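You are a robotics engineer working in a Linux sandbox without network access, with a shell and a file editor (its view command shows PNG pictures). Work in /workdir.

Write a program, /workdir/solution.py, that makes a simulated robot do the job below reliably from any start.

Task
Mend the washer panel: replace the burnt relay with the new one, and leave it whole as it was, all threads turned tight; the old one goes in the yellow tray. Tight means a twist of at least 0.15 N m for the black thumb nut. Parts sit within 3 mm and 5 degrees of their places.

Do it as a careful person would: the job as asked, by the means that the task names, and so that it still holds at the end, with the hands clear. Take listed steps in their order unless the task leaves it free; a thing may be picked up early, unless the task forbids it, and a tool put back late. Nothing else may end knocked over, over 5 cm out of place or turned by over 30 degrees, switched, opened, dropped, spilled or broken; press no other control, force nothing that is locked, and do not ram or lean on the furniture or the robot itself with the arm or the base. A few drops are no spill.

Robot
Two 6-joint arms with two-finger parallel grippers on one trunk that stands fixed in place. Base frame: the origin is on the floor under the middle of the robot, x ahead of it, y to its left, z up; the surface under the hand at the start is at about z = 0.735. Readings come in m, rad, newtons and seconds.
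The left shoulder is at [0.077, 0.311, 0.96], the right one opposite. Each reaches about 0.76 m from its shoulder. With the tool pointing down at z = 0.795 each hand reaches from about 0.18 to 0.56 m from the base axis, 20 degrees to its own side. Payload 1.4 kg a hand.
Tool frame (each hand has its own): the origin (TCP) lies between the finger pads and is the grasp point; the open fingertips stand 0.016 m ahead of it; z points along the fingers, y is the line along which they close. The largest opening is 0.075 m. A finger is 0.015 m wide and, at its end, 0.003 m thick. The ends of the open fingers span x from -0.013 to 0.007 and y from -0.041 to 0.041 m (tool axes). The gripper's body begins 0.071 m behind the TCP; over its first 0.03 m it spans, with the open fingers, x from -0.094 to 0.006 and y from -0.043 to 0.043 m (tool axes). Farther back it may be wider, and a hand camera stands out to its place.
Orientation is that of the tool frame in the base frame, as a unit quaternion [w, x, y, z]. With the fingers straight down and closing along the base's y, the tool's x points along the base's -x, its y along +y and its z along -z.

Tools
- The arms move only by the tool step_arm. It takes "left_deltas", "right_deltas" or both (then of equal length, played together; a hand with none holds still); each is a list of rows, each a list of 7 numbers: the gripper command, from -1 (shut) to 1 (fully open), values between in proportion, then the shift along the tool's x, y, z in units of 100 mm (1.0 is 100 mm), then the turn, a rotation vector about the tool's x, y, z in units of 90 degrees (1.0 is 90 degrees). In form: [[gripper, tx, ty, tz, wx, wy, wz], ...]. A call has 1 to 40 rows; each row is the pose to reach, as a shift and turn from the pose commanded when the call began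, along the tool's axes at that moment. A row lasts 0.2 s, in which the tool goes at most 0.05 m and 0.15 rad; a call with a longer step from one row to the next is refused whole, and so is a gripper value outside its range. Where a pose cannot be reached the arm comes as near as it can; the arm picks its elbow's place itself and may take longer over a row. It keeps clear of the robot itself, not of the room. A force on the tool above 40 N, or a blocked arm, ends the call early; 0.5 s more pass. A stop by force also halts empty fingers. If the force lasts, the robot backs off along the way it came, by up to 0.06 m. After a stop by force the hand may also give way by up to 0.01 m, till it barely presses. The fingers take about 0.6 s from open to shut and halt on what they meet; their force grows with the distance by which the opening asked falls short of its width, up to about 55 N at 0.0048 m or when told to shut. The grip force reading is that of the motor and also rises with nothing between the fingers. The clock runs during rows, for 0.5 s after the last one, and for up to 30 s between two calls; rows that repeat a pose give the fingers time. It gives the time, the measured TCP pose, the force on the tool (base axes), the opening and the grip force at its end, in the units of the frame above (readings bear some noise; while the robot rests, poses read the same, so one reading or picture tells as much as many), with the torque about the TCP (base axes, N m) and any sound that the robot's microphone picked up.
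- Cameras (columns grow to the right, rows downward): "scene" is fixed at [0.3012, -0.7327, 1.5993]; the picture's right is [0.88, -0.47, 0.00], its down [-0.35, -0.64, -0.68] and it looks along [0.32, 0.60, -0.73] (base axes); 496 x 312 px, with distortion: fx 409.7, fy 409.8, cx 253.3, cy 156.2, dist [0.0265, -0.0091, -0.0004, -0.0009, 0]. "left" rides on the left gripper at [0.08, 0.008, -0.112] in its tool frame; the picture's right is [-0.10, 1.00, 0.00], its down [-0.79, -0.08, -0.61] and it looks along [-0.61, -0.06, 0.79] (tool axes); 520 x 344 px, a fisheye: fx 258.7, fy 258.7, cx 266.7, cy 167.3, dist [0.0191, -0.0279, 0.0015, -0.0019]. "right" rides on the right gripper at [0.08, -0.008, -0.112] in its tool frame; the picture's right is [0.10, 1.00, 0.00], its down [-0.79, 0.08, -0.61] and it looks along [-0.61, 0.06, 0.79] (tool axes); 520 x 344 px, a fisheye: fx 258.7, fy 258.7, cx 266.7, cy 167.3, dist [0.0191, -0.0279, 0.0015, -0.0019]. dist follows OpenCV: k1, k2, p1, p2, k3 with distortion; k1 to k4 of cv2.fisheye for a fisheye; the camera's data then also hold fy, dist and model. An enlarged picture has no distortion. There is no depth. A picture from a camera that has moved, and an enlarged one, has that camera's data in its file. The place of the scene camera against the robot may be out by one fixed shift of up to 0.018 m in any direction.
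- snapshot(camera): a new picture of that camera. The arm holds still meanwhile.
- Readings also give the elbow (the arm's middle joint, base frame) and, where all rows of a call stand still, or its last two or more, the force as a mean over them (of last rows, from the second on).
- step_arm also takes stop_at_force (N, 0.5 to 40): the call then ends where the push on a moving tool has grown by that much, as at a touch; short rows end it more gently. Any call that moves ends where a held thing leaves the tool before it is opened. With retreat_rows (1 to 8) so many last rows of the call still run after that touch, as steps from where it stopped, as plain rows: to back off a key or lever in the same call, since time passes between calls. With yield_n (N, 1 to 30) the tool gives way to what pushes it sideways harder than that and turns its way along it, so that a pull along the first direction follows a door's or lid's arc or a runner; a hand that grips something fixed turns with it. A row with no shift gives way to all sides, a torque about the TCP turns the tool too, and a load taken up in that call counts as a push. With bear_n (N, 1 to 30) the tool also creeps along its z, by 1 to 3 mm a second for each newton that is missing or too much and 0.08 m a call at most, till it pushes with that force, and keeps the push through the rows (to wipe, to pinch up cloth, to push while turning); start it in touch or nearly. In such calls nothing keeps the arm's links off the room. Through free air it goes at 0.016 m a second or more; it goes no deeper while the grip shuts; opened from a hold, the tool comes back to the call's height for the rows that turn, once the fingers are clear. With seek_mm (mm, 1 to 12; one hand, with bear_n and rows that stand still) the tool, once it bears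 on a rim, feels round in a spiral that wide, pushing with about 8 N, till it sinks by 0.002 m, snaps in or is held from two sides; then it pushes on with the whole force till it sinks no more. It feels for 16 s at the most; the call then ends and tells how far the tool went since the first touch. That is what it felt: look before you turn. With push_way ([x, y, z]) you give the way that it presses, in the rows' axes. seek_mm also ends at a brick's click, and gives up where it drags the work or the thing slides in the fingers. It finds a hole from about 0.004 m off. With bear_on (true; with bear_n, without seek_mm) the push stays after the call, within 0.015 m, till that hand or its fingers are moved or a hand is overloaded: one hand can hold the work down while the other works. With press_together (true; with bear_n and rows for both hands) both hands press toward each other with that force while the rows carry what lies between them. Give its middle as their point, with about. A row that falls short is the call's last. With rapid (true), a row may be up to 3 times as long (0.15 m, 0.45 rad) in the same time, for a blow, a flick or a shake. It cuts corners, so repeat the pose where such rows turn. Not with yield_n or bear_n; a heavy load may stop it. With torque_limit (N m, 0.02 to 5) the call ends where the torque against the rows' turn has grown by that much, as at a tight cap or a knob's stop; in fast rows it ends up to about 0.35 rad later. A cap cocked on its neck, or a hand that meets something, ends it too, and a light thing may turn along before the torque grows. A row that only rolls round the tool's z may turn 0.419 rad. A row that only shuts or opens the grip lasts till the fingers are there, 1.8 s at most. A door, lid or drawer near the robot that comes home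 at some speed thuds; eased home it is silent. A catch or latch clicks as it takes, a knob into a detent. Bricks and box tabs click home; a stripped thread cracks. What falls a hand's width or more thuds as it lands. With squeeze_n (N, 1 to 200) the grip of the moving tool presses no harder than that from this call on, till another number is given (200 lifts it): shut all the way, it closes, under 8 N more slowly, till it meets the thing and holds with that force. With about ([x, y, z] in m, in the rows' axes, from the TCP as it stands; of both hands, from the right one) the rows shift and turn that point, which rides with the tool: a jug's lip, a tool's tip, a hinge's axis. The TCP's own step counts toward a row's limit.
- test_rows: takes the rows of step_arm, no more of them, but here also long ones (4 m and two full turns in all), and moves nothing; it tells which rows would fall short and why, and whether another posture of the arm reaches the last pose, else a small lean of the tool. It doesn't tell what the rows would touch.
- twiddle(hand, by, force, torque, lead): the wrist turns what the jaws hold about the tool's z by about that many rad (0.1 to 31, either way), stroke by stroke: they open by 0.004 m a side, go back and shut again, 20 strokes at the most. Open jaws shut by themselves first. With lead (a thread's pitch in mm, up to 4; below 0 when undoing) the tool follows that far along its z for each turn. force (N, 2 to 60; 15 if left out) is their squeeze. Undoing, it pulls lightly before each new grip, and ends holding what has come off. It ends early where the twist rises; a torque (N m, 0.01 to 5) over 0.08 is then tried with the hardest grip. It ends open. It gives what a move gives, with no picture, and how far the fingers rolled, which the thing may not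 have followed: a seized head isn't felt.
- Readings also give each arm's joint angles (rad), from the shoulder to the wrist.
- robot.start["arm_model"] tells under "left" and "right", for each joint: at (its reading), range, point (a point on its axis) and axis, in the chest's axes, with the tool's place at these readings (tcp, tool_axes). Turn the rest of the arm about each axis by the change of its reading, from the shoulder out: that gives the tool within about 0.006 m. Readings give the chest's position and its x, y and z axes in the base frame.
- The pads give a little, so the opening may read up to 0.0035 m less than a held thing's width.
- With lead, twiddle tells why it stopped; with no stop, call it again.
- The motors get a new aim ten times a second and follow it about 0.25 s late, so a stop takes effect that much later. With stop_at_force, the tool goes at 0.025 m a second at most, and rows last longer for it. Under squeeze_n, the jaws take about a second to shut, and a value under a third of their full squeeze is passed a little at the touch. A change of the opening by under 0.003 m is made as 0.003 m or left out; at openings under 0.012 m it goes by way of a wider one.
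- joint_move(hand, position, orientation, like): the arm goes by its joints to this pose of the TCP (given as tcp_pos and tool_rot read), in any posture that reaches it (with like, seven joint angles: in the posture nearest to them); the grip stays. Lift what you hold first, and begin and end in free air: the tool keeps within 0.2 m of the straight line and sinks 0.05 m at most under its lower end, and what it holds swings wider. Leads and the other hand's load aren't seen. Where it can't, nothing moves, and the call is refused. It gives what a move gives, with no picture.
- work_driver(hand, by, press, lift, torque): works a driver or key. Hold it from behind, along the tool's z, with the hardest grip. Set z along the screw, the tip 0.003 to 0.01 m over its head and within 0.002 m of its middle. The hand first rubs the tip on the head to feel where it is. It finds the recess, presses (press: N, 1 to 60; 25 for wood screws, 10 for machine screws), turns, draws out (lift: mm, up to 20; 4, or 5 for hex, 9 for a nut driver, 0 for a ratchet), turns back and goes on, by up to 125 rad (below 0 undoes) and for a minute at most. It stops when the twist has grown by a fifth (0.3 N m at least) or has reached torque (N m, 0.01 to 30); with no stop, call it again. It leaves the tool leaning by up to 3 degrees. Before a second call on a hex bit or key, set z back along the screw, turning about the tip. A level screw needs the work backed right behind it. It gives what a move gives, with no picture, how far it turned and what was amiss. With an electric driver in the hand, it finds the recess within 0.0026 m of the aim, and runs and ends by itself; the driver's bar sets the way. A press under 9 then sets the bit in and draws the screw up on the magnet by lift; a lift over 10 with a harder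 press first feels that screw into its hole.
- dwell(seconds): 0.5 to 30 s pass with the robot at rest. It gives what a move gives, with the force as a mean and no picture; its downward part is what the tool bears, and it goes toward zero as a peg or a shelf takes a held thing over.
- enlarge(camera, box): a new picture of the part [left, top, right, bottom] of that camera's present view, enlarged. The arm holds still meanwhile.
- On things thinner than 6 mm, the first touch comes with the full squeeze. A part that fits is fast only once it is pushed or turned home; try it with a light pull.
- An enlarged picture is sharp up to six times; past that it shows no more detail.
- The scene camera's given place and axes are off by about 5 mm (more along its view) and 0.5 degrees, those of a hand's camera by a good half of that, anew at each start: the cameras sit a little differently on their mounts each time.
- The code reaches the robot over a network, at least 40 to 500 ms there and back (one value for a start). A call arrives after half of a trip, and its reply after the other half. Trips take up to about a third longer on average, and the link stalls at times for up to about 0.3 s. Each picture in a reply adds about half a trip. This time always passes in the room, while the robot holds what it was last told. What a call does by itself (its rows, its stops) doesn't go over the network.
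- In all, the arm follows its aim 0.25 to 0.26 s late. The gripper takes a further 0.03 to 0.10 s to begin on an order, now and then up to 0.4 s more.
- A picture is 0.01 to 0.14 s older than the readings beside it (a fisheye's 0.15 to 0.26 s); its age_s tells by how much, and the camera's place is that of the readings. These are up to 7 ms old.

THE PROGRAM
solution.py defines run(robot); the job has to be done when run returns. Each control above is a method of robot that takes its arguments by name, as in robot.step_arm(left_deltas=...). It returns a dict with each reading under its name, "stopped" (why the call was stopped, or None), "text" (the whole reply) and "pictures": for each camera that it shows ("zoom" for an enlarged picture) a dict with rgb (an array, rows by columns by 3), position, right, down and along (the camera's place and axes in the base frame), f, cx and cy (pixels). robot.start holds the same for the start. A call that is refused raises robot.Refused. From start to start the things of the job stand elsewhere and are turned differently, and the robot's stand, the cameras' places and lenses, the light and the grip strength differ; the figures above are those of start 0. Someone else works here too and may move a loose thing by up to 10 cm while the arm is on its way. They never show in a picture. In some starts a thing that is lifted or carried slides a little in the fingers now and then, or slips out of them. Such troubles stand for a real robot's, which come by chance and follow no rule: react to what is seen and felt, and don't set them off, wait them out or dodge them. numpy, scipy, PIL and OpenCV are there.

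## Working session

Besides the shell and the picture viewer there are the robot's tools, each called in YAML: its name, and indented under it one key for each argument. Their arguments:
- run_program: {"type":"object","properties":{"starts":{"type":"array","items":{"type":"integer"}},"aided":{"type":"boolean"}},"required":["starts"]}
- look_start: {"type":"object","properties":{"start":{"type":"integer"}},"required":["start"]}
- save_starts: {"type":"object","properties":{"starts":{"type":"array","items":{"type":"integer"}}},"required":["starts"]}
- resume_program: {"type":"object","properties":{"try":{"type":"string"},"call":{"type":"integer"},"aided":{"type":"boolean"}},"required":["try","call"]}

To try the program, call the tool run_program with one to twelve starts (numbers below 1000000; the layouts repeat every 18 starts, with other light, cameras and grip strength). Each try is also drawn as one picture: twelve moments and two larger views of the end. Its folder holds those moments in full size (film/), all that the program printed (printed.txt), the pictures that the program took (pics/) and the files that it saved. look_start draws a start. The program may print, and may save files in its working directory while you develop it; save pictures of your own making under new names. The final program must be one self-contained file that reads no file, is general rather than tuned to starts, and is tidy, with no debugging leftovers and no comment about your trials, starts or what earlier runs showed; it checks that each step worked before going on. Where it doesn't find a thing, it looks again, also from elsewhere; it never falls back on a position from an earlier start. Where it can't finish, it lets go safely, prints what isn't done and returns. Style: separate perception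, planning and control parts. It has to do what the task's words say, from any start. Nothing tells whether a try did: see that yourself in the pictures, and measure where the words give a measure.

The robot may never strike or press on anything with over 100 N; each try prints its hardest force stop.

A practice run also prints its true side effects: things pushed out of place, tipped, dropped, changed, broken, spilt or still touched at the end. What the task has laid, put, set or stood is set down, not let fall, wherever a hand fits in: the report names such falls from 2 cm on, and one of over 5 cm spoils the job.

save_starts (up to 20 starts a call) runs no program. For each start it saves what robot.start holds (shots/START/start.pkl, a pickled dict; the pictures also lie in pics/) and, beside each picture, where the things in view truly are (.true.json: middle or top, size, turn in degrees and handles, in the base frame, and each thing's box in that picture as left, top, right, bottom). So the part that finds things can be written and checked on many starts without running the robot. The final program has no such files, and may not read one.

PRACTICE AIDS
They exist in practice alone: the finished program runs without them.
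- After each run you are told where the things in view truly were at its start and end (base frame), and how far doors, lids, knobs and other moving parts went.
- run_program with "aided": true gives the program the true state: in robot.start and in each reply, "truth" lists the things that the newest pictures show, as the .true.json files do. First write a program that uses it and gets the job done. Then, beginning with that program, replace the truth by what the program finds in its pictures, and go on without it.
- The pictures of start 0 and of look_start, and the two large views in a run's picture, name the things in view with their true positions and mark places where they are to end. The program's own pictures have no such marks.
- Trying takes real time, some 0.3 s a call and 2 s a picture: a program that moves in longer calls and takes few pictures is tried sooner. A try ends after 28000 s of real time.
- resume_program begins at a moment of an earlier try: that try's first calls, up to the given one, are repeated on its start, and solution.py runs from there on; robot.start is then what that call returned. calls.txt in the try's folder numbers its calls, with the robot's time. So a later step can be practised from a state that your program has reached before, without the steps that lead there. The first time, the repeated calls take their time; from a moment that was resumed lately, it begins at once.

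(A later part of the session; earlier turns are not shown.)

```bash
cd /workdir; cat src/h_work.py
```

```text
# ======================================================================================
# Control: skills
# ======================================================================================

HELD = np.array([3 * MM, 0.5 * MM, 2 * MM, 0.01, 0.02, 0.01])      # how a part may lie in the fingers
PULLS = [*[(force, 0.078) for force in (6, 10, 13, 16, 18, 20, 22, 24)],           # N, and m of give
         (26, 0.095), (29, 0.11), (32, 0.125)]
HOLDING_FORCE = 14               # N
NUT_OPENING = 0.042
WRIST_STIFFNESS = 8.3            # N m at the nut for each rad that the wrist's roll trails its command
FIRM_TWIST = 0.29                # N m


class Hands:
    """What the two hands can do with the parts."""

    def __init__(self, robot):
        self.left, self.right = Arm(robot, 'left'), Arm(robot, 'right')
        self.left.partner, self.right.partner = self.right, self.left
        self.scene = Scene([self.left, self.right])
        self.resting = []

    def held_by(self, arm):
        return next((part for part in self.scene.parts if part.hand is arm), None)

    # ---- getting about

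    def travel(self, arm, target, alone=True):
        """Go up, across and down, no higher than what stands on the way asks for."""
        if alone:
            self.rest(arm.partner)
        if arm in self.resting:
            self.resting.remove(arm)
        part = self.held_by(arm)
        lowest = TIP if part is None else part.pose[:3, 3]
        start, end = carry(arm.tool, lowest), carry(target, lowest)
        radius = 0.045 if part is None else 0.025 + part.size[1] / 2 * (part.size[1] > FULL_OPENING) + 0.015
        height = travel_height(arm.tool, target, lowest, radius, BOARD + self.scene.solids([part]))
        if np.linalg.norm((end - start)[:2]) < 0.012 and np.linalg.norm(gap(target, arm.tool)[3:]) < 0.2:
            height = 0.0
        path = arm.lift(height - start[2], 0.015) if start[2] < height - 3 * MM else []
        above = shifted(target, UP * (height - end[2])) if end[2] < height - 3 * MM else target
        try:
            path += arm.line(above, 0.03, path[-1] if path else None)
        except Trouble:
            path += arm.arc(above, path[-1] if path else arm.q)
        if not arm.follow(path if above is target else path + arm.line(target, 0.015, path[-1])):
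            raise Trouble(f'the {arm.side} hand was stopped on its way')

    def rest(self, arm):
        if arm not in self.resting:
            place = carry(arm.calibration.foot(), arm.chain.points[0] * [0, 1.1, 0] + [0.3, 0, 0])
            self.travel(arm, aimed([place[0], place[1], 0.17], 0, 10 * DEG), alone=False)
            self.resting.append(arm)

    @staticmethod
    def descend(arm, target, clearance):
        """Line up over a target and go straight down; False if it is too far off or the fingers land on something."""
        above = shifted(target, UP * clearance)
        if not arm.is_at(target, 0.012, np.inf) or np.linalg.norm(gap(target, arm.tool)[3:]) > 0.2:
            return False
        if not arm.is_at(target, 3 * MM, np.inf):
            arm.glide(above)
            arm.trim(above, TIP, 3 * MM, 5 * MM, tries=2)
        arm.glide(target)
        arm.trim(target, TIP, 1.2 * MM, tries=4)
        if arm.is_at(target):
            return True
        arm.relax()
        arm.rise(clearance + 0.015)
        return False

    # ---- finding

    def survey(self):
        """Find the board with each hand's camera."""
        for arm in (self.left, self.right):
            for x, y in ((0, 0.08), (0, 0), (0.06, 0.08), (-0.06, 0.08), (0, 0.2), (0, -0.08)):
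                place = np.array([x, arm.outward * y, 0.02])
                target = lookout(arm, place)
                if target is not None:
                    self.travel(arm, target)
                    self.scene.mount_camera(arm)
                    if self.scene.find_board(arm, place):
                        break
            else:
                raise Trouble('the panel was not found')

    def find(self, arm, part, place, radius=0.13):
        """Look for a part about a place, then round about it and with the other hand."""
        ring = [(0, 0), (-0.1, 0), (0.08, 0), (0, 0.14), (0, -0.14), (-0.12, 0.14), (-0.12, -0.14), (-0.2, 0)]
        for looker, (dx, dy) in itertools.product((arm, arm.partner), ring):
            aim = np.array([place[0] + dx, place[1] + dy, 0.01])
            target = lookout(looker, aim, 0.15)
            if target is not None:
                self.travel(looker, target)
                if self.scene.spot(part, self.scene.look(looker, aim, (165,)), aim, radius):
                    return
        raise Trouble(f'the {part.name} was not found')

    def sight(self, arm, part):
        """Look closely at a part below the hand; the view if the part is there."""
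        scene, centre = self.scene, part.pose[:3, 3] + UP * part.size[2] / 2
        view = scene.look(arm, centre, (150, 70) if part.fitted and part is not scene.fascia else (165,))
        return (view.placed if part.fitted else scene.spot(part, view, centre, 0.03)) and view

    def offset(self, arm, part):
        """How far a part on the panel is seen to be from its seat, as a nudge."""
        for _ in range(3):
            view = self.sight(arm, part)
            offset = self.scene.offset(part, view) if view else None
            if offset is not None:
                return offset
            arm.glide(shifted(arm.tool, [0.006, 0, 0.012]))
        return None

    # ---- taking and setting down

    def reach_for(self, arm, part, goals, yaws, leans):
        """Bring the open fingers round a part; the grip, or None if none leads to a goal."""
        rest = part.rest
        for _ in range(6):
            grip = plan_grip(arm, part, goals(), yaws, BOARD + self.scene.solids([part]), leans)
            if grip is None:
                return None
            before, top = part.pose, part.size[2] - part.hold
            arm.width = grip.opening
            self.travel(arm, shifted(before @ grip.tool, UP * (top + 0.028)))
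            seen = self.sight(arm, part)
            if not seen and not part.fitted:
                self.find(arm, part, before[:3, 3])
            if not np.allclose(part.rest, rest):
                raise Trouble(f'the {part.name} lies on another face')
            if seen and self.descend(arm, part.pose @ grip.tool, top + 0.014):
                return grip
        raise Trouble(f'the {part.name} could not be approached')

    def close(self, arm, part, grip):
        """Shut the fingers on a part; True if they hold it."""
        arm.set_width(0, part.squeeze)
        if not grip.width - 0.0045 < arm.opening < grip.width + 0.003:
            arm.set_width(grip.opening)
            arm.rise(0.03)
            return False
        seen, meant = inverse(arm.tool) @ part.pose, inverse(grip.tool)
        part.pose = pose(rotation(gap(seen, meant)[3:] * [0, 1, 0]) @ meant[:3, :3], seen[:3, 3] * [1, 0, 1])
        part.hand, arm.load = arm, arm.opening
        return True

    def take(self, arms, part, goals, yaws=None, holds=None, leans=LEANS):
        """Take a part with the first of some hands that can bring it to a goal; that hand, or None.

        A push fit needs the other hand to hold the panel down at one of some places.
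        """
        for arm in arms:
            for _ in range(4):
                grip = self.reach_for(arm, part, goals, yaws(arm) if yaws else None, leans)
                if grip is None:
                    break
                if self.pull_off(arm, part, grip, holds) if part.fast else self.close(arm, part, grip):
                    return arm
                if part.fitted and not part.fast and self.offset(arm, part) is None:
                    self.scene.lose(part)
            else:
                raise Trouble(f'the {part.name} could not be taken')
        return None

    def lift_out(self, arm, part):
        """Draw a held part straight up out of its seat. If the panel is seen to come along, put it back."""
        start = arm.q
        for extra in (0.004, 0.012, 0.02):
            if part.where()[2, 3] < part.clear - 4 * MM:
                arm.rise(part.clear - part.where()[2, 3] + extra, 0.005)
        part.fitted = False
        placed = part is self.scene.fascia or any(self.check_hold(arm, part).placed for _ in range(2))
        if not placed or part.where()[2, 3] < part.mouth + 3 * MM:
            arm.follow([arm.q + (start - arm.q) * s for s in eased(8)], free=False)
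            part.fitted = True
            self.let_go(arm, part, self.scene.seat(part))
            raise Trouble(f'the {part.name} does not come out')

    def let_go(self, arm, part, T=None):
        """Open the fingers and draw them off; the part is left upright, or at T."""
        here = part.where()
        arm.relax()
        arm.set_width(min(FULL_OPENING, arm.opening + 0.016))
        part.hand = None
        part.pose = upright(here[:3, 3], yaw_of(here)) if T is None else T
        arm.rise(part.size[2] - part.hold + 0.018)

    def set_down(self, arm, part, goals):
        """Stand a held part at the first of some poses where nothing is in the way."""
        def within_reach(goal):
            tool = goal @ inverse(part.pose)
            return arm.reaches(tool) and arm.reaches(shifted(tool, HEAD_ROOM)) and hand_clear(tool, obstacles)

        obstacles = BOARD + self.scene.solids([part])
        for goal in itertools.islice(filter(within_reach, goals), 3):
            target = goal @ inverse(part.pose)
            self.travel(arm, shifted(target, UP * 0.012))
            if not arm.is_at(target, 0.02, 0.03):
                raise Trouble(f'something holds the {part.name} back')
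            path = arm.line(shifted(target, -UP * 3 * MM), 0.006)
            push = arm.lead(path)[-1] + arm.bearing(path[-1], -2.5 * UP, TIP)
            arm.play([*arm.lead(path), push, push, push])
            if part.where()[2, 3] < goal[2, 3] + 0.008:
                here = part.where()
                return self.let_go(arm, part, upright([here[0, 3], here[1, 3], goal[2, 3]], yaw_of(here)))
        raise Trouble(f'no place to set the {part.name} down')

    def recover(self):
        """After a mishap, take note of what has slipped and draw both hands off the panel."""
        for arm in (self.left, self.right):
            part = self.held_by(arm)
            if arm.emptied():
                part.pose, part.hand, arm.load = part.where(), None, None
                if np.linalg.norm(gap(part.pose, self.scene.seat(part))[:2]) < 6 * MM:
                    part.pose, part.fitted = self.scene.seat(part), True
                else:
                    self.scene.lose(part)
            arm.relax()
            if part is not None and part.hand and part.fast:
                self.let_go(arm, part, self.scene.seat(part))
            elif arm not in self.resting:
                if arm.load is None and arm.opening > 0.01:
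                    arm.set_width(min(FULL_OPENING, arm.opening + 0.008))
                if arm.tip[2] < 0.08:
                    arm.rise(0.03)

    def give_up(self):
        """Lower what the hands still hold onto whatever lies below, and let go."""
        for part in self.scene.parts:
            if part.hand:
                place = part.where()[:3, 3]
                below = safe_height(place, place, 0.01, BOARD + self.scene.solids([part]))
                part.hand.dip(part.pose[:3, 3], max(place[2] - below, 0) + 3 * MM)
                self.let_go(part.hand, part)

    # ---- pulling off

    def hold_down(self, helper, places, puller, width):
        """Set the helper's shut fingers on the panel; the height of the place where they stand."""
        target = plan_helper(helper, places, puller, puller.q, width)
        helper.width = 0.0
        self.travel(helper, shifted(target, [0, 0.04 * helper.outward, 0.04]), alone=False)
        helper.glide(shifted(target, UP * 0.014))
        self.scene.look(helper, carry(target, TIP), (150,))
        helper.trim(shifted(target, UP * 0.008), TIP, 2 * MM, 3 * MM, 3)
        helper.glide(shifted(target, -UP * 3 * MM), 0.005, free=False)
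        return carry(target, TIP)[2]

    def press(self, helper, height):
        """Press as hard as the robot allows. The links bend, so the fingers seem to sink in a little."""
        helper.relax()
        q = helper.q
        push = helper.bearing(q, plan_force(helper, q, TIP, -MOST_FORCE), TIP)
        if not any(helper.ramp(q + helper.sag + share * push, 12) for share in (1, 0.9, 0.8)) \
                or helper.force[2] < HOLDING_FORCE or not -0.016 < helper.tip[2] - height < 0.004:
            raise Trouble('the panel is not held down')

    def release_hold(self, helper):
        helper.relax()
        helper.rise(0.02)
        helper.glide(shifted(helper.tool, [-0.01, 0.05 * helper.outward, 0.02]), 0.02)

    def pull(self, arm, height):
        """Pull harder and harder till the held part pops off."""
        q, last, arm.heard = arm.q, arm.tip[2], ''
        for force, give in PULLS:
            if arm.partner.force[2] < HOLDING_FORCE:
                arm.relax()
                self.press(arm.partner, height)
            arm.play([q + arm.sag + arm.bearing(q, plan_force(arm, q, TIP, force, give), TIP)] * 2)
            if arm.heard or arm.tip[2] > last + 5 * MM:
                break
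            last = max(last, arm.tip[2])
        arm.settle()
        if not arm.heard_of('pop'):
            arm.ramp(q + arm.sag, 10)
        arm.relax()
        return arm.heard_of('pop')

    def pull_off(self, arm, part, grip, places):
        helper = arm.partner
        height = self.hold_down(helper, places, arm, grip.opening)
        arm.heard = ''
        try:
            self.press(helper, height)
            if self.close(arm, part, grip) and not self.pull(arm, height):
                self.let_go(arm, part, self.scene.seat(part))
        finally:
            part.fast = not arm.heard_of('pop')
            self.release_hold(helper)
        return part.hand is arm

    # ---- fitting

    def check_hold(self, arm, part):
        """Look at the seat and at how the part lies in the fingers."""
        scene = self.scene
        view = scene.look(arm, part.where()[:3, 3], (150,) if part is scene.fascia else (150, 60))
        scene.refit(part, view, HELD)
        return view

    def watch(self, arm, part):
        """The fascia hides the housing from the hand that holds it, so the other hand looks."""
        watcher, side = arm.partner, arm.partner.outward
        if watcher in self.resting:
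            self.travel(watcher, aimed([-0.075, 0.175 * side, 0.11], -0.35 * side, 15 * DEG), alone=False)
        view = self.scene.look(watcher, np.array([0, 0.06 * side, 0.035]), (130,))
        if view.placed:
            self.scene.refit(part, view, [1 * MM, 3 * MM, 1 * MM, 0.01, 0.003, 0.003])

    def look_over(self, arm, part):
        return self.watch(arm, part) if part is self.scene.fascia else self.check_hold(arm, part)

    def line_up(self, arm, part, goal):
        """Hold a part just over its seat, from where the shoulder will dip it into the mouth."""
        def target(lowest, highest):
            way, over = arm.swing(part.pose[:3, 3]), np.clip(part.where()[2, 3] - part.mouth, lowest, highest)
            return shifted(at_height(goal(), part.mouth), way / way[2] * over) @ inverse(part.pose)

        self.check_hold(arm, part)
        if part is self.scene.fascia:
            self.watch(arm, part)
        arm.glide(target(4 * MM, 4 * MM), 0.006)
        self.look_over(arm, part)
        for _ in range(3):
            if arm.trim(target(2.5 * MM, 5 * MM), part.pose[:3, 3], 0.5 * MM, tries=4, spin=min(0.025, MM / part.size[1])):
                break

    def lower(self, arm, part, goal):
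        """Let a part down into its seat, wriggling where it catches; True if it went in."""
        point, stalls, before = part.pose[:3, 3], 0, np.inf
        if part.where()[2, 3] > part.mouth:
            arm.dip(point, part.where()[2, 3] - part.mouth + 3 * MM)
        while part.where()[2, 3] > part.depth:
            stalls = stalls + 1 if before - part.where()[2, 3] < 1 * MM else 0
            if stalls > 6:
                return False
            before = part.where()[2, 3]
            path = arm.line(at_height(goal, max(before - 0.007, part.depth - 0.003)) @ inverse(part.pose), 0.004)
            commands = list(arm.lead(path))
            if stalls:
                middle = np.r_[path[-1][0], commands[-1][1:3], path[-1][3:]]
                commands = [middle + arm.bearing(path[-1], (0.6 + 0.45 * stalls) * size * level(k * 0.9) - 1.5 * UP, point)
                            for k, size in enumerate([0.5, 1, 1, 1, 1, 1, 1, 1, 0.5, 0])]
            arm.play(commands + commands[-1:])
        return True

    def push_home(self, arm, part):
        """Push harder and harder till the part snaps in."""
        q, point = arm.q, part.pose[:3, 3]
        for wanted in range(6, 37, 3):
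            if arm.heard_of('snap', 'click'):
                break
            arm.play([q + arm.sag + arm.bearing(q, plan_force(arm, q, point, -wanted), point)] * 2)
        arm.relax()
        return arm.heard_of('snap', 'click')

    def insert(self, arm, part):
        """Bring a held part through the mouth of its seat."""
        scene = self.scene
        self.travel(arm, at_height(scene.seat(part), part.clear) @ inverse(part.pose))
        for dx, dy in ((0, 0), (0, 0), (1, 0), (-1, 0), (0, 1), (0, -1)):
            def goal():
                return shifted(scene.seat(part), np.array([dx, dy, 0]) * 1.2 * MM)

            self.line_up(arm, part, goal)
            arm.heard = ''
            for _ in range(3):
                if self.lower(arm, part, goal()):
                    self.look_over(arm, part)
                    if part.where()[2, 3] < part.depth + 0.7 * MM:
                        return
                else:
                    break
            arm.relax()
            arm.glide(at_height(goal(), part.mouth + 0.01) @ inverse(part.pose), free=False)
        raise Trouble(f'the {part.name} does not go into its seat')

    # ---- turning nuts

    def straddle(self, arm, nut, way):
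        """Bring the open fingers round a nut on its stud; the joint path of a stroke, and its angle."""
        def centre():
            return self.scene.seat(nut)[:3, 3] + UP * nut.hold

        arm.width = NUT_OPENING
        for _ in range(4):
            T, swing = plan_stroke(arm, centre())
            self.travel(arm, shifted(upright(centre(), -way * swing) @ T, UP * 0.033))
            if self.sight(arm, nut) and self.descend(arm, upright(centre(), -way * swing) @ T, 0.024):
                path = [arm.q]
                for s in np.r_[0, eased(10)]:
                    path.append(arm.joints_for(upright(centre(), way * swing * (2 * s - 1)) @ T, path[-1]))
                return np.array(path[1:]), 2 * swing
        raise Trouble(f'the {nut.name} could not be approached')

    def spin(self, arm, nut, turns, squeeze):
        """Turn a nut stroke by stroke, undoing it for turns above 0. The squeeze sets where the fingers slip."""
        path, angle = self.straddle(arm, nut, np.sign(turns))
        go, back, correction = arm.lead(path[1:], path[0]), arm.lead(path[-2::-1], path[-1]), np.zeros(6)
        for _ in range(int(np.ceil(abs(turns) * 2 * np.pi / angle))):
            done = arm.play([arm.command, *go, go[-1], go[-1], *(back + np.outer(eased(len(back)), correction))],
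                            [0] * (len(go) + 2) + [NUT_OPENING] * (len(back) + 1), rapid=True, squeeze_n=squeeze)
            if not done or not arm.is_at(arm.calibration.forward(path[0])[0], 8 * MM, 7 * MM):
                raise Trouble(f'the fingers have strayed from the {nut.name}')
            correction += 0.5 * (path[0] - arm.q)

    def tighten(self, arm, nut):
        """With the fingers round a nut, twist it firmly; True if it stood the twist without turning on."""
        arm.relax()
        arm.set_width(0, 48)
        q, T, centre, twist = arm.q, arm.tool, self.scene.seat(nut)[:3, 3], 0.0
        for angle in np.arange(0.03, 0.2, 0.015) if abs(arm.opening - nut.size[0]) < 0.005 else ():
            command = arm.lead([arm.joints_for(swivelled(T, centre, -angle))], q)[0]
            arm.play([command] * 3)
            twist = max(twist, (abs(command[5] - arm.q[5]) - arm.friction[5]) * WRIST_STIFFNESS)
            if twist > FIRM_TWIST:
                break
        arm.relax()
        arm.set_width(NUT_OPENING)
        if arm.heard_of('crack'):
            raise Trouble(f'the thread of the {nut.name} has stripped')
        return twist > 0.7 * FIRM_TWIST
```

```bash
cd /workdir; cat src/d_scene.py src/b_shapes.py
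```

```text
# ======================================================================================
# Perception: what is where
# ======================================================================================

class Part:
    """A loose thing. Its pose is in the board's frame, or in the tool's while a hand holds it.

    It looks the same after a turn by period, and the fingertips take it at the height hold.
    Home is its seat in the housing. Let down there from the height clear, it first meets the
    seat at the height mouth, and it has gone in once it is lower than depth. Lengths are given in mm.
    It is fitted while it is in its seat, and fast while a push fit holds it there.
    """

    def __init__(self, name, shape, period, hold=0, squeeze=0, home=None, clear=0, mouth=0, depth=0):
        self.name, self.shape, self.period, self.squeeze = name, shape, period, squeeze
        self.handle, self.clear, self.mouth, self.depth = UP * hold * MM, clear * MM, mouth * MM, depth * MM
        self.pose = self.home = None if home is None else upright(np.array(home) * MM)
        self.fitted, self.fast = home is not None, False
        self.hand = None
        self.lay(STANDING)

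    def lay(self, rest):
        """Take the part to rest on a certain face. Its pose is then that of its shape so turned."""
        self.rest, self.solids, self.hold = rest, placed(self.shape, rest), carry(rest, self.handle)[2]
        self.size = np.ptp(np.vstack([solid.points for solid in self.solids]), axis=0)

    @property
    def standing(self):
        return np.allclose(self.rest, STANDING)

    def where(self):
        return self.hand.tool @ self.pose if self.hand else self.pose


class View:
    """Pictures from one pose of a hand camera."""

    def __init__(self, arm, pictures):
        self.arm, self.pictures = arm, pictures

    @property
    def board(self):
        """The board's frame in the camera's."""
        return self.arm.mount @ inverse(self.arm.tool)

    @property
    def up(self):
        return self.board[:3, 2]


class Scene:
    def __init__(self, arms):
        self.arms = arms
        self.housing = Part('housing', HOUSING, 2 * np.pi, home=(0, 0, 0))
        self.fascia = Part('fascia', FASCIA, 2 * np.pi, 8, 35, (0, 0, 21), 66, 36, 22.5)
        self.knob = Part('knob', KNOB, 0, 7, 50, (0, SHAFT_Y, 45), 69, 57, 48.5)
        self.left_nut = Part('left nut', NUT, 0, 7, 30, (0, STUD_Y, 45), 69, 57, 54)
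        self.right_nut = Part('right nut', NUT, 0, 7, 30, (0, -STUD_Y, 45), 69, 57, 54)
        self.hood = Part('hood', HOOD, np.pi, 11, 18, (0, SOCKET_Y, 17), 45, 24.5, 18.5)
        self.old_relay = Part('burnt relay', OLD_RELAY, np.pi, 10, 50, (0, SOCKET_Y, 19), 36, 24)
        self.new_relay = Part('new relay', NEW_RELAY, np.pi, 10, 50, (0, SOCKET_Y, 19), 36, 24, 21.3)
        self.new_relay.pose, self.new_relay.fitted = None, False
        self.knob.fast = self.old_relay.fast = True
        self.tray = Part('tray', TRAY, np.pi)
        self.parts = [self.housing, self.fascia, self.knob, self.left_nut, self.right_nut, self.hood,
                      self.old_relay, self.new_relay, self.tray]

    def seat(self, part):
        return self.housing.pose @ part.home

    def solids(self, without=()):
        """The solids of the parts whose poses are known."""
        return [solid for part in self.parts if part not in without and part.pose is not None
                for solid in placed(part.solids, part.where())]

    def backdrop(self, view, without=(), board=BOARD):
        """The hands, the board and all parts but some, in the camera's frame."""
        hands = [solid for arm in self.arms for solid in placed(gripper(arm.opening), arm.tool)]
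        return placed(hands + board + self.solids(without), view.board)

    def floor(self, place, part):
        """The height of what a loose part would stand on at a place."""
        bases = [self.fascia] * self.fascia.fitted + [self.tray] * (self.tray.pose is not None and part is not self.tray)
        solids = BOARD + [base.solids[0].moved(base.pose) for base in bases]
        tops = [solid.points[:, 2].max() for solid in solids]
        return max([0.0] + [top for solid, top in zip(solids, tops) if solid.distance(np.r_[place[:2], top]) < 1e-6])

    def lose(self, part):
        """A part is no longer where it was taken to be; the search for it will begin below that place."""
        part.fitted = False
        part.pose = upright([*part.pose[:2, 3], self.floor(part.pose[:3, 3], part)], yaw_of(part.pose))

    # ---- where the hand is

    def look(self, arm, aim, halves):
        """Take pictures about a place and learn from them where the hand is."""
        arm.settle()
        aim = carry(arm.mount @ inverse(arm.tool), aim)
        view = View(arm, [arm.picture(aim, half) for half in halves])
        view.placed = self.place_hand(view)
        return view

    def panel(self):
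        """The housing has some play in its nest, and the fascia on its pins."""
        return [self.housing] + [self.fascia] * self.fascia.fitted

    def match_board(self, view, guess, place, turn, reaches, step=7.0):
        """Match the board and the panel on it, from a guess that may be off by so much."""
        panel = self.panel()
        return fit_shape(view.pictures, BOARD, guess, self.backdrop(view, panel, []), view.up, [place] * 3 + [turn] * 3,
                         reaches, view.arm.tool, step, [placed(part.solids, part.home) for part in panel])

    def place_hand(self, view):
        place, turn = view.arm.calibration.doubt()
        best = self.match_board(view, view.board, 3 * place, 3 * turn, (10, 6, 4, 3))
        if best.share < 0.7:
            marks = BOARD + [solid for part in self.panel() for solid in placed(part.solids, part.home)]
            tilt, roll = np.arange(-9, 9.1, 0.75) * DEG, np.arange(-8, 8.1, 2) * DEG
            other = self.best_of(view, sweep(view.pictures[0], marks, [view.board], self.backdrop(view, self.panel(), []),
                                             view.up, pose(None, [0, 0.03, -0.06]), [0, 0, 0, tilt, tilt, roll], keep=4))
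            if other.share > max(0.6, best.share + 0.1) and other.count > 150:
                best = other
                view.arm.calibration.loosen()
        return self.adopt(view, best)

    def best_of(self, view, guesses):
        """The best match of the board from rough guesses."""
        wide, matches = View(view.arm, view.pictures[:1]), []
        for guess in guesses:
            rough = self.match_board(wide, guess, 0.02, 0.1, (16, 12, 8, 6), 10)
            matches.append(self.match_board(view, rough.pose, 0.01, 0.05, (7, 4, 3)))
        return max(matches, key=lambda match: match.share * np.sqrt(match.count))

    def adopt(self, view, match):
        """Correct the poses of the hand and the panel by a match of the board, if it is a good one."""
        if match.share < 0.55 or match.count < 100:
            return False
        arm, before = view.arm, self.housing.pose
        seen, spread = inverse(match.pose) @ arm.mount, match.spread[:6, :6]
        axes = np.kron(np.eye(2), seen[:3, :3])
        arm.calibration.learn(seen, axes @ spread @ axes.T)
        slides = match.slides + match.spread[6:, :6] @ np.linalg.solve(spread, axes.T @ gap(seen, arm.tool))
        for part, slide in zip(self.panel(), slid(slides)):
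            part.pose = slide @ part.home
        for part in self.parts:
            if part.fitted and part not in self.panel():
                part.pose = self.housing.pose @ inverse(before) @ part.pose
        return True

    def find_board(self, arm, aim):
        """Find the panel with nothing but a rough idea of where the board lies."""
        arm.settle()
        view = View(arm, [arm.picture(carry(arm.mount @ inverse(arm.tool), aim), 165)])
        spots = self.candidates(self.fascia, view, np.zeros(3), 0.3, np.arange(-12, 12.1, 3) * DEG, 3, 0.021, self.parts)
        for spot in spots:
            trial, before = spot @ inverse(self.fascia.pose), arm.calibration.base
            arm.calibration.base = inverse(trial) @ before
            match = self.best_of(view, [view.board @ pose(None, [0, y * MM, 0]) for y in (0, -10, 10, -20, 20, -35, 35)])
            if match.share > 0.65 and match.count > 200:
                return self.adopt(view, match)
            arm.calibration.base = before
        return False

    @staticmethod
    def mount_camera(arm):
        """Find the fingers in the picture, to know just where the camera sits on the hand."""
        picture = arm.picture(arm.mount[:3, 3], 85)
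        solids, shifts = gripper(arm.opening), np.arange(-9, 9.1, 1) * MM
        guess = sweep(picture, solids, [arm.mount], [], UP, pose(), [shifts, shifts, shifts[::2], 0, 0, 0], step=5)[0]
        match = fit_shape([picture], solids, guess, [], UP, [0.005] * 3 + [0.002, 0.0005, 0.004], step=3)
        if match.share > 0.6:
            arm.mount = match.pose
        return match.share > 0.6

    # ---- where a part is

    def measure(self, part, view, T, freedom, reaches=(10, 6, 4, 3)):
        """Match a part near the pose T; the result is in the board's frame."""
        board = view.board
        match = fit_shape(view.pictures[::-1], part.solids, board @ T, self.backdrop(view, [part]), view.up,
                          freedom, reaches, step=4.0)
        match.pose = inverse(board) @ match.pose
        return match

    def refit(self, part, view, freedom):
        """Correct the pose of a held part, which may have slid in the fingers."""
        match = self.measure(part, view, part.where(), freedom)
        if match.share < 0.75:
            board, slides = view.board, np.arange(-9, 9.1, 1.5) * MM
            guess = sweep(view.pictures[-1], part.solids, [board @ part.where()], self.backdrop(view, [part]), view.up,
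                          board @ part.hand.tool, [slides, 0, slides, 0, np.arange(-20, 21, 2.5) * DEG, 0], blur=4)[0]
            other = self.measure(part, view, inverse(board) @ guess, freedom)
            match = other if other.share > match.share + 0.15 else match
        if match.share > 0.5 and match.count > 15:
            part.pose = inverse(part.hand.tool) @ match.pose

    def offset(self, part, view):
        """How far a part on the panel is from its seat, as a nudge; None if it is not seen there."""
        seat, matches = self.seat(part), []
        for rise in (0, 3 * MM, 6 * MM):
            matches.append(self.measure(part, view, shifted(seat, UP * rise),
                                        [0.6 * MM, 0.6 * MM, 3 * MM, 0.03, 0.03, 0.02 if part.period else 1e-5]))
        best = max(matches, key=lambda match: match.share)
        return gap(best.pose, seat) if best.share > 0.5 and best.count > 15 else None

    def candidates(self, part, view, centre, radius, yaws, keep, floor, without):
        """Poses at which a patch of the part's colour and outline shows that nothing else accounts for."""
        picture, others = view.pictures[0], self.backdrop(view, without)
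        cell, body = max(1.2 * MM, part.size[1] / 100), part.solids[0]
        marks = np.arange(-radius, radius, cell)
        grid = np.stack(np.meshgrid(centre[0] + marks, centre[1] + marks, [floor + part.size[2]], indexing='ij'), -1)[:, :, 0]
        points = carry(view.board, grid)
        pixels = picture.pixels(points)
        shown = ((pixels > 0) & (pixels < picture.size - 1)).all(2) & (points[..., 2] > 0.03)
        seen = picture.colours(pixels) * white_balance(picture, others, view.up)
        if body.shiny:
            score = circles(seen, 0.47 * part.size[0] / cell) * shown
            turn = np.zeros(score.shape)
        else:
            _, which, normal = cast(others, picture.rays(pixels.reshape(-1, 2)))
            usual = likeness(seen, shade(others, which, normal, view.up).reshape(seen.shape))
            alike = shown * likeness(seen, body.colour)
            score, turn = blobs(np.float32(alike / (alike + cv2.dilate(usual, np.ones((3, 3))) + 0.2)),
                                body.points[:, :2] / cell, yaws)
        return [upright(grid[at] - UP * part.size[2], turn[at]) for at in peaks(score, keep)]

    def spot(self, part, view, centre, radius):
        """Find a loose part within a radius of a place."""
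        floor, gains = self.floor(centre, part), white_balance(view.pictures[0], self.backdrop(view), view.up)
        yaws = (0 if part.pose is None else yaw_of(part.pose)) + np.arange(-90, 90, 5) * DEG * (part.period > 0)
        mark, best = 0.6, None
        for T in self.candidates(part, view, centre, radius + part.size[1], np.unique(yaws), 4, floor, [part]):
            aim = carry(view.board @ T, UP * part.size[2] / 2)
            half = int(view.arm.camera_data['f'] * (part.size[1] * 0.7 + 0.012) / np.linalg.norm(aim))
            close = View(view.arm, [view.arm.picture(aim, max(half, 35))] if half < 130 else view.pictures[:1])
            match = self.stand(part, close, T)
            if not self.colour_fits(part, close, match.pose, gains):
                continue
            worth, rest, T = self.read_relay(part, close, match.pose) if part is self.new_relay \
                else (match.share * (match.count > 25), part.rest, self.same_way_round(part, match.pose))
            if worth > mark:
                mark, best = worth, (rest, upright(T[:3, 3], yaw_of(T)))
            if mark > 0.7:
                break
        if best is not None:
            part.lay(best[0])
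            part.pose = best[1]
        return best is not None

    def footings(self, part, view, T):
        """The poses in which a part shows about where it would at T, on whatever lies there."""
        sight = T[:3, 3] + UP * part.size[2] - inverse(view.board)[:3, 3]
        heights = {self.floor(T[:3, 3] + 0.01 * level(k * np.pi / 2), part) for k in range(4)}
        return [shifted(T, sight * (height - T[2, 3]) / sight[2]) for height in heights]

    def credit(self, part, match):
        """The share of a match, which counts for less if the part hovers or is sunk in."""
        astray = abs(match.pose[2, 3] - self.floor(match.pose[:3, 3], part)) > 3 * MM
        return match.share * (match.count > 25) - 0.15 * astray

    def stand(self, part, view, T):
        """The best match of a loose part that shows about where it would at T."""
        picture, board, others = view.pictures[0], view.board, self.backdrop(view, [part])
        distance = np.linalg.norm(carry(board @ T, UP * part.size[2]))
        blur, small = max(2.5, MM * picture.f / distance), part.size[1] < FULL_OPENING
        across, along = (np.arange(-count, count + 1) * 1.5 * MM for count in ((9, 9) if small else (16, 45)))
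        turns = np.arange(-90, 90, 15) * DEG if part.period and small else [0]
        matches = []
        for start in board @ self.footings(part, view, T):
            guesses = sweep(picture, part.solids, [start @ upright([0, 0, 0], turn) for turn in turns], others, view.up,
                            start, [across, along, 0, 0, 0, np.array([0, -5, 5]) * DEG if part.period else 0],
                            keep=3, step=2 * blur, blur=blur)
            freedom = [0.004, 0.004, 0.0005, 0.002, 0.002, 0.1 if part.period else 1e-5]
            matches += [self.measure(part, view, inverse(board) @ guess, freedom, (14, 9, 6, 5)) for guess in guesses]
        return max(matches, key=lambda match: self.credit(part, match))

    def colour_fits(self, part, view, T, gains):
        """Whether what shows of a part at T has its colour, in the light or in the shade."""
        picture, body = view.pictures[0], part.solids[0]
        top = body.frame() * [1, 1, 0]
        points = carry(view.board @ T, np.vstack([top * s + UP * body.points[:, 2].max() for s in (0.4, 0.6, 0.8)]))
        pixels = picture.pixels(points)
        shown = cast(self.backdrop(view, [part]), picture.rays(pixels))[0] > points[:, 2]
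        if body.shiny or not shown.any():
            return body.shiny
        seen = picture.colours(pixels[None])[0][shown] * gains
        return np.median(np.maximum(likeness(seen, body.colour), likeness(seen, 0.7 * body.colour))) > 0.1

    @staticmethod
    def same_way_round(part, T):
        """Of a part's two look-alike poses, the one nearer to its last."""
        flip = part.period == np.pi and part.pose is not None and abs(yaw_of(inverse(part.pose) @ T)) > np.pi / 2
        return T @ upright([0, 0, 0], np.pi * flip)

    def read_relay(self, relay, view, T):
        """The relay's body is nearly a cube, so its print and its pins tell which way it lies: a mark, the rest, the pose."""
        picture, board, others, before, found = view.pictures[0], view.board, self.backdrop(view, [relay]), relay.rest, []
        legible, printed = read_print(picture, board @ T, np.arange(0, 360, 6) * DEG, 70)
        for rest in sorted(RELAY_RESTS, key=lambda rest: not np.allclose(rest, before)):
            relay.lay(rest)
            if relay.standing and legible > 0.65:
                guesses = self.footings(relay, view, inverse(board) @ printed)
            else:
                guess = self.same_way_round(relay, self.stand(relay, view, T).pose)
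                guesses = [guess @ upright([0, 0, 0], quarters * np.pi / 2) for quarters in range(4)]
            for guess in guesses:
                match = self.measure(relay, view, guess, [0.002, 0.002, 0.0005, 0.002, 0.002, 0.05], (8, 6, 5))
                marks = relay_marks(picture, board @ match.pose @ rest, others)
                worth = self.credit(relay, match) + 0.8 * marks + 0.05 * (not found)
                found.append((worth * (match.share > 0.6 or marks > 0.3), rest, match.pose))
            worth, rest, best = max(found, key=lambda entry: entry[0])
            if worth > 1.1:
                break
        relay.lay(before)
        return worth, rest, best
# ======================================================================================
# Shapes of the kit and the gripper (mm)
# ======================================================================================

class Solid:
    """A convex lump of one colour. The edges of a dull one are not matched; a shiny one's may have any colour."""

    def __init__(self, corners, colour, dull=False, shiny=False):
        self.points = np.array(corners, float) * MM
        self.colour = np.array(colour, float)
        self.dull, self.shiny = dull, shiny
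        hull = ConvexHull(self.points)
        planes, face = np.unique(np.round(hull.equations, 7) + 0.0, axis=0, return_inverse=True)
        self.normals, self.offsets = planes[:, :3], planes[:, 3]
        self.edges = np.array([
            [*np.delete(triangle, k), face[i], face[j]]
            for i, triangle in enumerate(hull.simplices)
            for k, j in enumerate(hull.neighbors[i])
            if i < j and self.normals[face[i]] @ self.normals[face[j]] < 0.9999])
        self.crease = (self.normals[self.edges[:, 2]] * self.normals[self.edges[:, 3]]).sum(1) < 0.8

    def moved(self, T):
        other = copy.copy(self)
        other.points = carry(T, self.points)
        other.normals = self.normals @ T[:3, :3].T
        other.offsets = self.offsets - other.normals @ T[:3, 3]
        return other

    def distance(self, points):
        """A lower bound of each point's distance; below zero inside."""
        return (points @ self.normals.T + self.offsets).max(-1)

    def frame(self):
        """Points along the edges."""
        a, b = self.points[self.edges[:, 0]], self.points[self.edges[:, 1]]
        return np.vstack([a + (b - a) * s for s in np.linspace(0, 1, 9)])


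def placed(solids, T):
    return [solid.moved(T) for solid in solids]


def resting(solids, turn):
    """The pose in which solids, so turned, touch the ground with the first one's middle over the origin."""
    middle = turn @ solids[0].points.mean(0)
    return pose(turn, [-middle[0], -middle[1], -min((solid.points @ turn[2]).min() for solid in solids)])


def box(xs, ys, zs, colour, **more):
    return Solid([(x, y, z) for x in xs for y in ys for z in zs], colour, **more)


def drum(x, y, rings, colour, sides=32, **more):
    angles = np.arange(sides) * 2 * np.pi / sides
    return Solid([(x + r * np.cos(a), y + r * np.sin(a), z) for r, z in rings for a in angles], colour, **more)


def tray_wall(half_length, outside, side):
    """Corners of a wall with rounded ends: along it, across it and up."""
    return np.array([(end * (half_length - inset - a), side * (outside - inset - b), z) for end in (-1, 1)
                     for z, inset in ((0, 0.7), (21, 0)) for a, b in ((4.6, 0), (1.4, 1.4), (3.1, 2.6))])


MAT = (125, 132, 150)
BLACK = (35, 35, 38)
BROWN = (150, 108, 72)
STEEL = (190, 193, 198)
YELLOW = (225, 190, 40)
BUTTONS = (40, 25, 10, -5, -20, -35)
STUD_Y, SHAFT_Y, SOCKET_Y = 122, -66, 82

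BOARD = [box((-80, 80), (-335, 335), (0, 8), (130, 95, 60), dull=True),
         box((-79, 79), (-334, 334), (8, 9), (140, 175, 215)),
         box((-25, 25), (200, 260), (9, 15), (235, 175, 200)),
         box((-76, -60), (175, 285), (9, 9.2), (225, 225, 220)),
         *[box((-20, 20), (136 * s, 150 * s), (9, 17), BROWN) for s in (-1, 1)],
         *[box((30 * r, 42 * r), (90 * s, 130 * s), (9, 17), BROWN) for r in (-1, 1) for s in (-1, 1)]]
HOUSING = [box((-28.8, 28.8), (-135, 135), (9, 11), BLACK),
           *[box((26.3 * s, 28.8 * s), (-135, 135), (9, 21), BLACK) for s in (-1, 1)],
           *[box((-28.8, 28.8), (132.5 * s, 135 * s), (9, 21), BLACK) for s in (-1, 1)],
           box((-22.6, 22.6), (-115.1, 115.1), (15.4, 17), (15, 135, 75)),
           box((-20.55, 20.55), (-113, 113), (17, 17.1), (200, 198, 192)),
           box((-10.9, 10.9), (SOCKET_Y - 13.4, SOCKET_Y + 13.4), (17, 24.4), (190, 182, 132)),
           box((-2, 17.8), (-21.5, 5.4), (17, 38.7), (52, 50, 50)),
           *[box((-19.5, -10.5), (y - 4.5, y + 4.5), (17, 21.9), BLACK) for y in BUTTONS],
           *[drum(-15, y, [(2.05, 20), (2.05, 39.5)], BLACK, sides=8) for y in BUTTONS],
           *[drum(0, y, [(6.3, 11), (6.3, 40)], BLACK, sides=16) for y in (STUD_Y, -STUD_Y)],
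           *[drum(0, y, [(3, 40), (3, 56), (2, 57)], (140, 142, 146), sides=16) for y in (STUD_Y, -STUD_Y, SHAFT_Y)],
           *[drum(x, y, [(3.5, 17), (3.5, top)], BLACK, sides=8, dull=True)
             for x, y, top in ((9, 34, 28), (9, 19, 31), (12, -88, 29))],
           box((-7, 7), (SHAFT_Y - 7, SHAFT_Y + 7), (17, 24), STEEL, dull=True),
           drum(0, SHAFT_Y, [(4.5, 24), (4.5, 40)], STEEL, sides=8, dull=True),
           box((7, 20), (-109, -101), (17, 26), (130, 35, 40), dull=True),
           box((-16, -1), (-109, -101), (17, 26), (30, 70, 170), dull=True)]
FASCIA = [box((-29, 29), (-135, 135), (0, 24), (235, 237, 238)),
          box((-4, 20), (-25, 9), (24, 24.2), (45, 42, 45)),
          *[drum(-15, y, [(4.5, 24), (4.5, 24.5)], (125, 155, 200)) for y in BUTTONS[:-1]],
          drum(-15, BUTTONS[-1], [(4.5, 24), (4.5, 24.5)], (205, 55, 50))]
HOOD = [box((-13.9, 13.9), (-16.45, 16.45), (0, 23), (240, 165, 35))]
RELAY_PINS = [box((3.1 * r, 4.7 * r), (6.4 * s, 8 * s), (0, 2.2), STEEL, dull=True) for r in (-1, 1) for s in (-1, 1)]
NEW_RELAY = [box((-7.8, 7.8), (-10.3, 10.3), (2.2, 17), (95, 56, 56)), *RELAY_PINS]
OLD_RELAY = [box((-7.8, 7.8), (-10.3, 10.3), (2.2, 17), (48, 38, 40)), *RELAY_PINS]
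RELAY_PRINT = [[(-5, 1.7), (-3, 1.7), (-4, 1.7), (-4, 5), (-4.9, 4.3)],           # the strokes of "12 V" over "10 A"
               [(-2.2, 4.3), (-1.3, 5), (-0.4, 4.2), (-2.3, 1.7), (-0.2, 1.7)], [(2, 5), (3.5, 1.6), (5, 5)],
               [(-4.9, -5.1), (-2.9, -5.1), (-3.9, -5.1), (-3.9, -1.8), (-4.8, -2.4)],
               [(np.cos(a) - 1.3, 1.7 * np.sin(a) - 3.4) for a in np.linspace(0, 2 * np.pi, 13)],
               [(1.9, -5.2), (3.4, -1.8), (4.9, -5.2)], [(2.4, -4), (4.4, -4)]]
STANDING = np.eye(4)
RELAY_RESTS = [STANDING] + [resting(NEW_RELAY, rotation([0, tip * DEG, 0]) @ rotation(UP * roll * DEG))
                            for tip, roll in ((90, 0), (90, 90), (180, 0))]      # on its pins, two sides and its top
NUT = [drum(0, 0, [(12.4, 5), (12.4, 13), (10.5, 14)], BLACK), drum(0, 0, [(8, 0), (8, 5)], BLACK)]
KNOB = [drum(0, 0, [(16, 0), (16, 16.5), (14.5, 18)], (135, 136, 141), shiny=True)]
TRAY = [box((-38, 38), (-48, 48), (0, 3), YELLOW, dull=True),
        *[Solid(tray_wall(40.3, 50.5, s), YELLOW) for s in (-1, 1)],
        *[Solid(tray_wall(50.5, 40.3, s)[:, [1, 0, 2]], YELLOW) for s in (-1, 1)]]

FULL_OPENING = 0.075
FINGER_TIP = [(6.1, 0, 15.7), (6.1, 2, 15.7), (6.5, 0, 14.7), (6.5, 2.7, 14.7), (-5.5, 0, 16), (-5.5, 2, 16),
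              (6, 0.3, -9), (4.7, 7.9, -9), (-29.7, 0.8, -9), (-29.7, 5, -9)]
FINGER_ROOT = [(6, 0.3, -9), (4.7, 7.9, -9), (-29.7, 0.8, -9), (-29.7, 5, -9),
               (6, 3, -52), (6, 30, -52), (-72, 3, -52), (-72, 20, -52)]
FINGERS = {side: [Solid([(x, side * y, z) for x, y, z in corners], BLACK, dull=dull)
                  for corners, dull in ((FINGER_TIP, False), (FINGER_ROOT, True))] for side in (-1, 1)}
PALM = box((-94, 10), (-75, 75), (-110, -50), BLACK, dull=True)
WRIST = box((-76, 0), (-36, 36), (-260, -110), BLACK, dull=True)
FINGER_BALLS = [(0, 2, 2, 7), (-12, 3, -4, 7), (-2, 4, -14, 9), (-22, 4, -14, 8), (-4, 7, -32, 12), (-26, 6, -32, 12),
                (-46, 6, -34, 11), (-8, 11, -56, 16), (-36, 11, -56, 16), (-64, 10, -56, 16), (-90, 8, -58, 13)]
BODY_BALLS = [*[(x, y, -78, 16) for x in (-6, -44, -84) for y in (-30, 30)], (-88, 0, -96, 16),
              (-44, 0, -100, 31), (-44, 0, -132, 32), (80, 0, -115, 24), (45, 0, -120, 10), (10, 0, -120, 10)]
JUTTING_BALLS = np.array([(80, 0, -115, 24), (-88, 36, -78, 12), (-88, -36, -78, 12)]) * MM      # lowest in a steep lean


def gripper(opening):
    """The gripper's solids in the tool's frame."""
    return [PALM, WRIST] + [solid.moved(pose(None, [0, side * opening / 2, 0]))
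                            for side, solids in FINGERS.items() for solid in solids]
```

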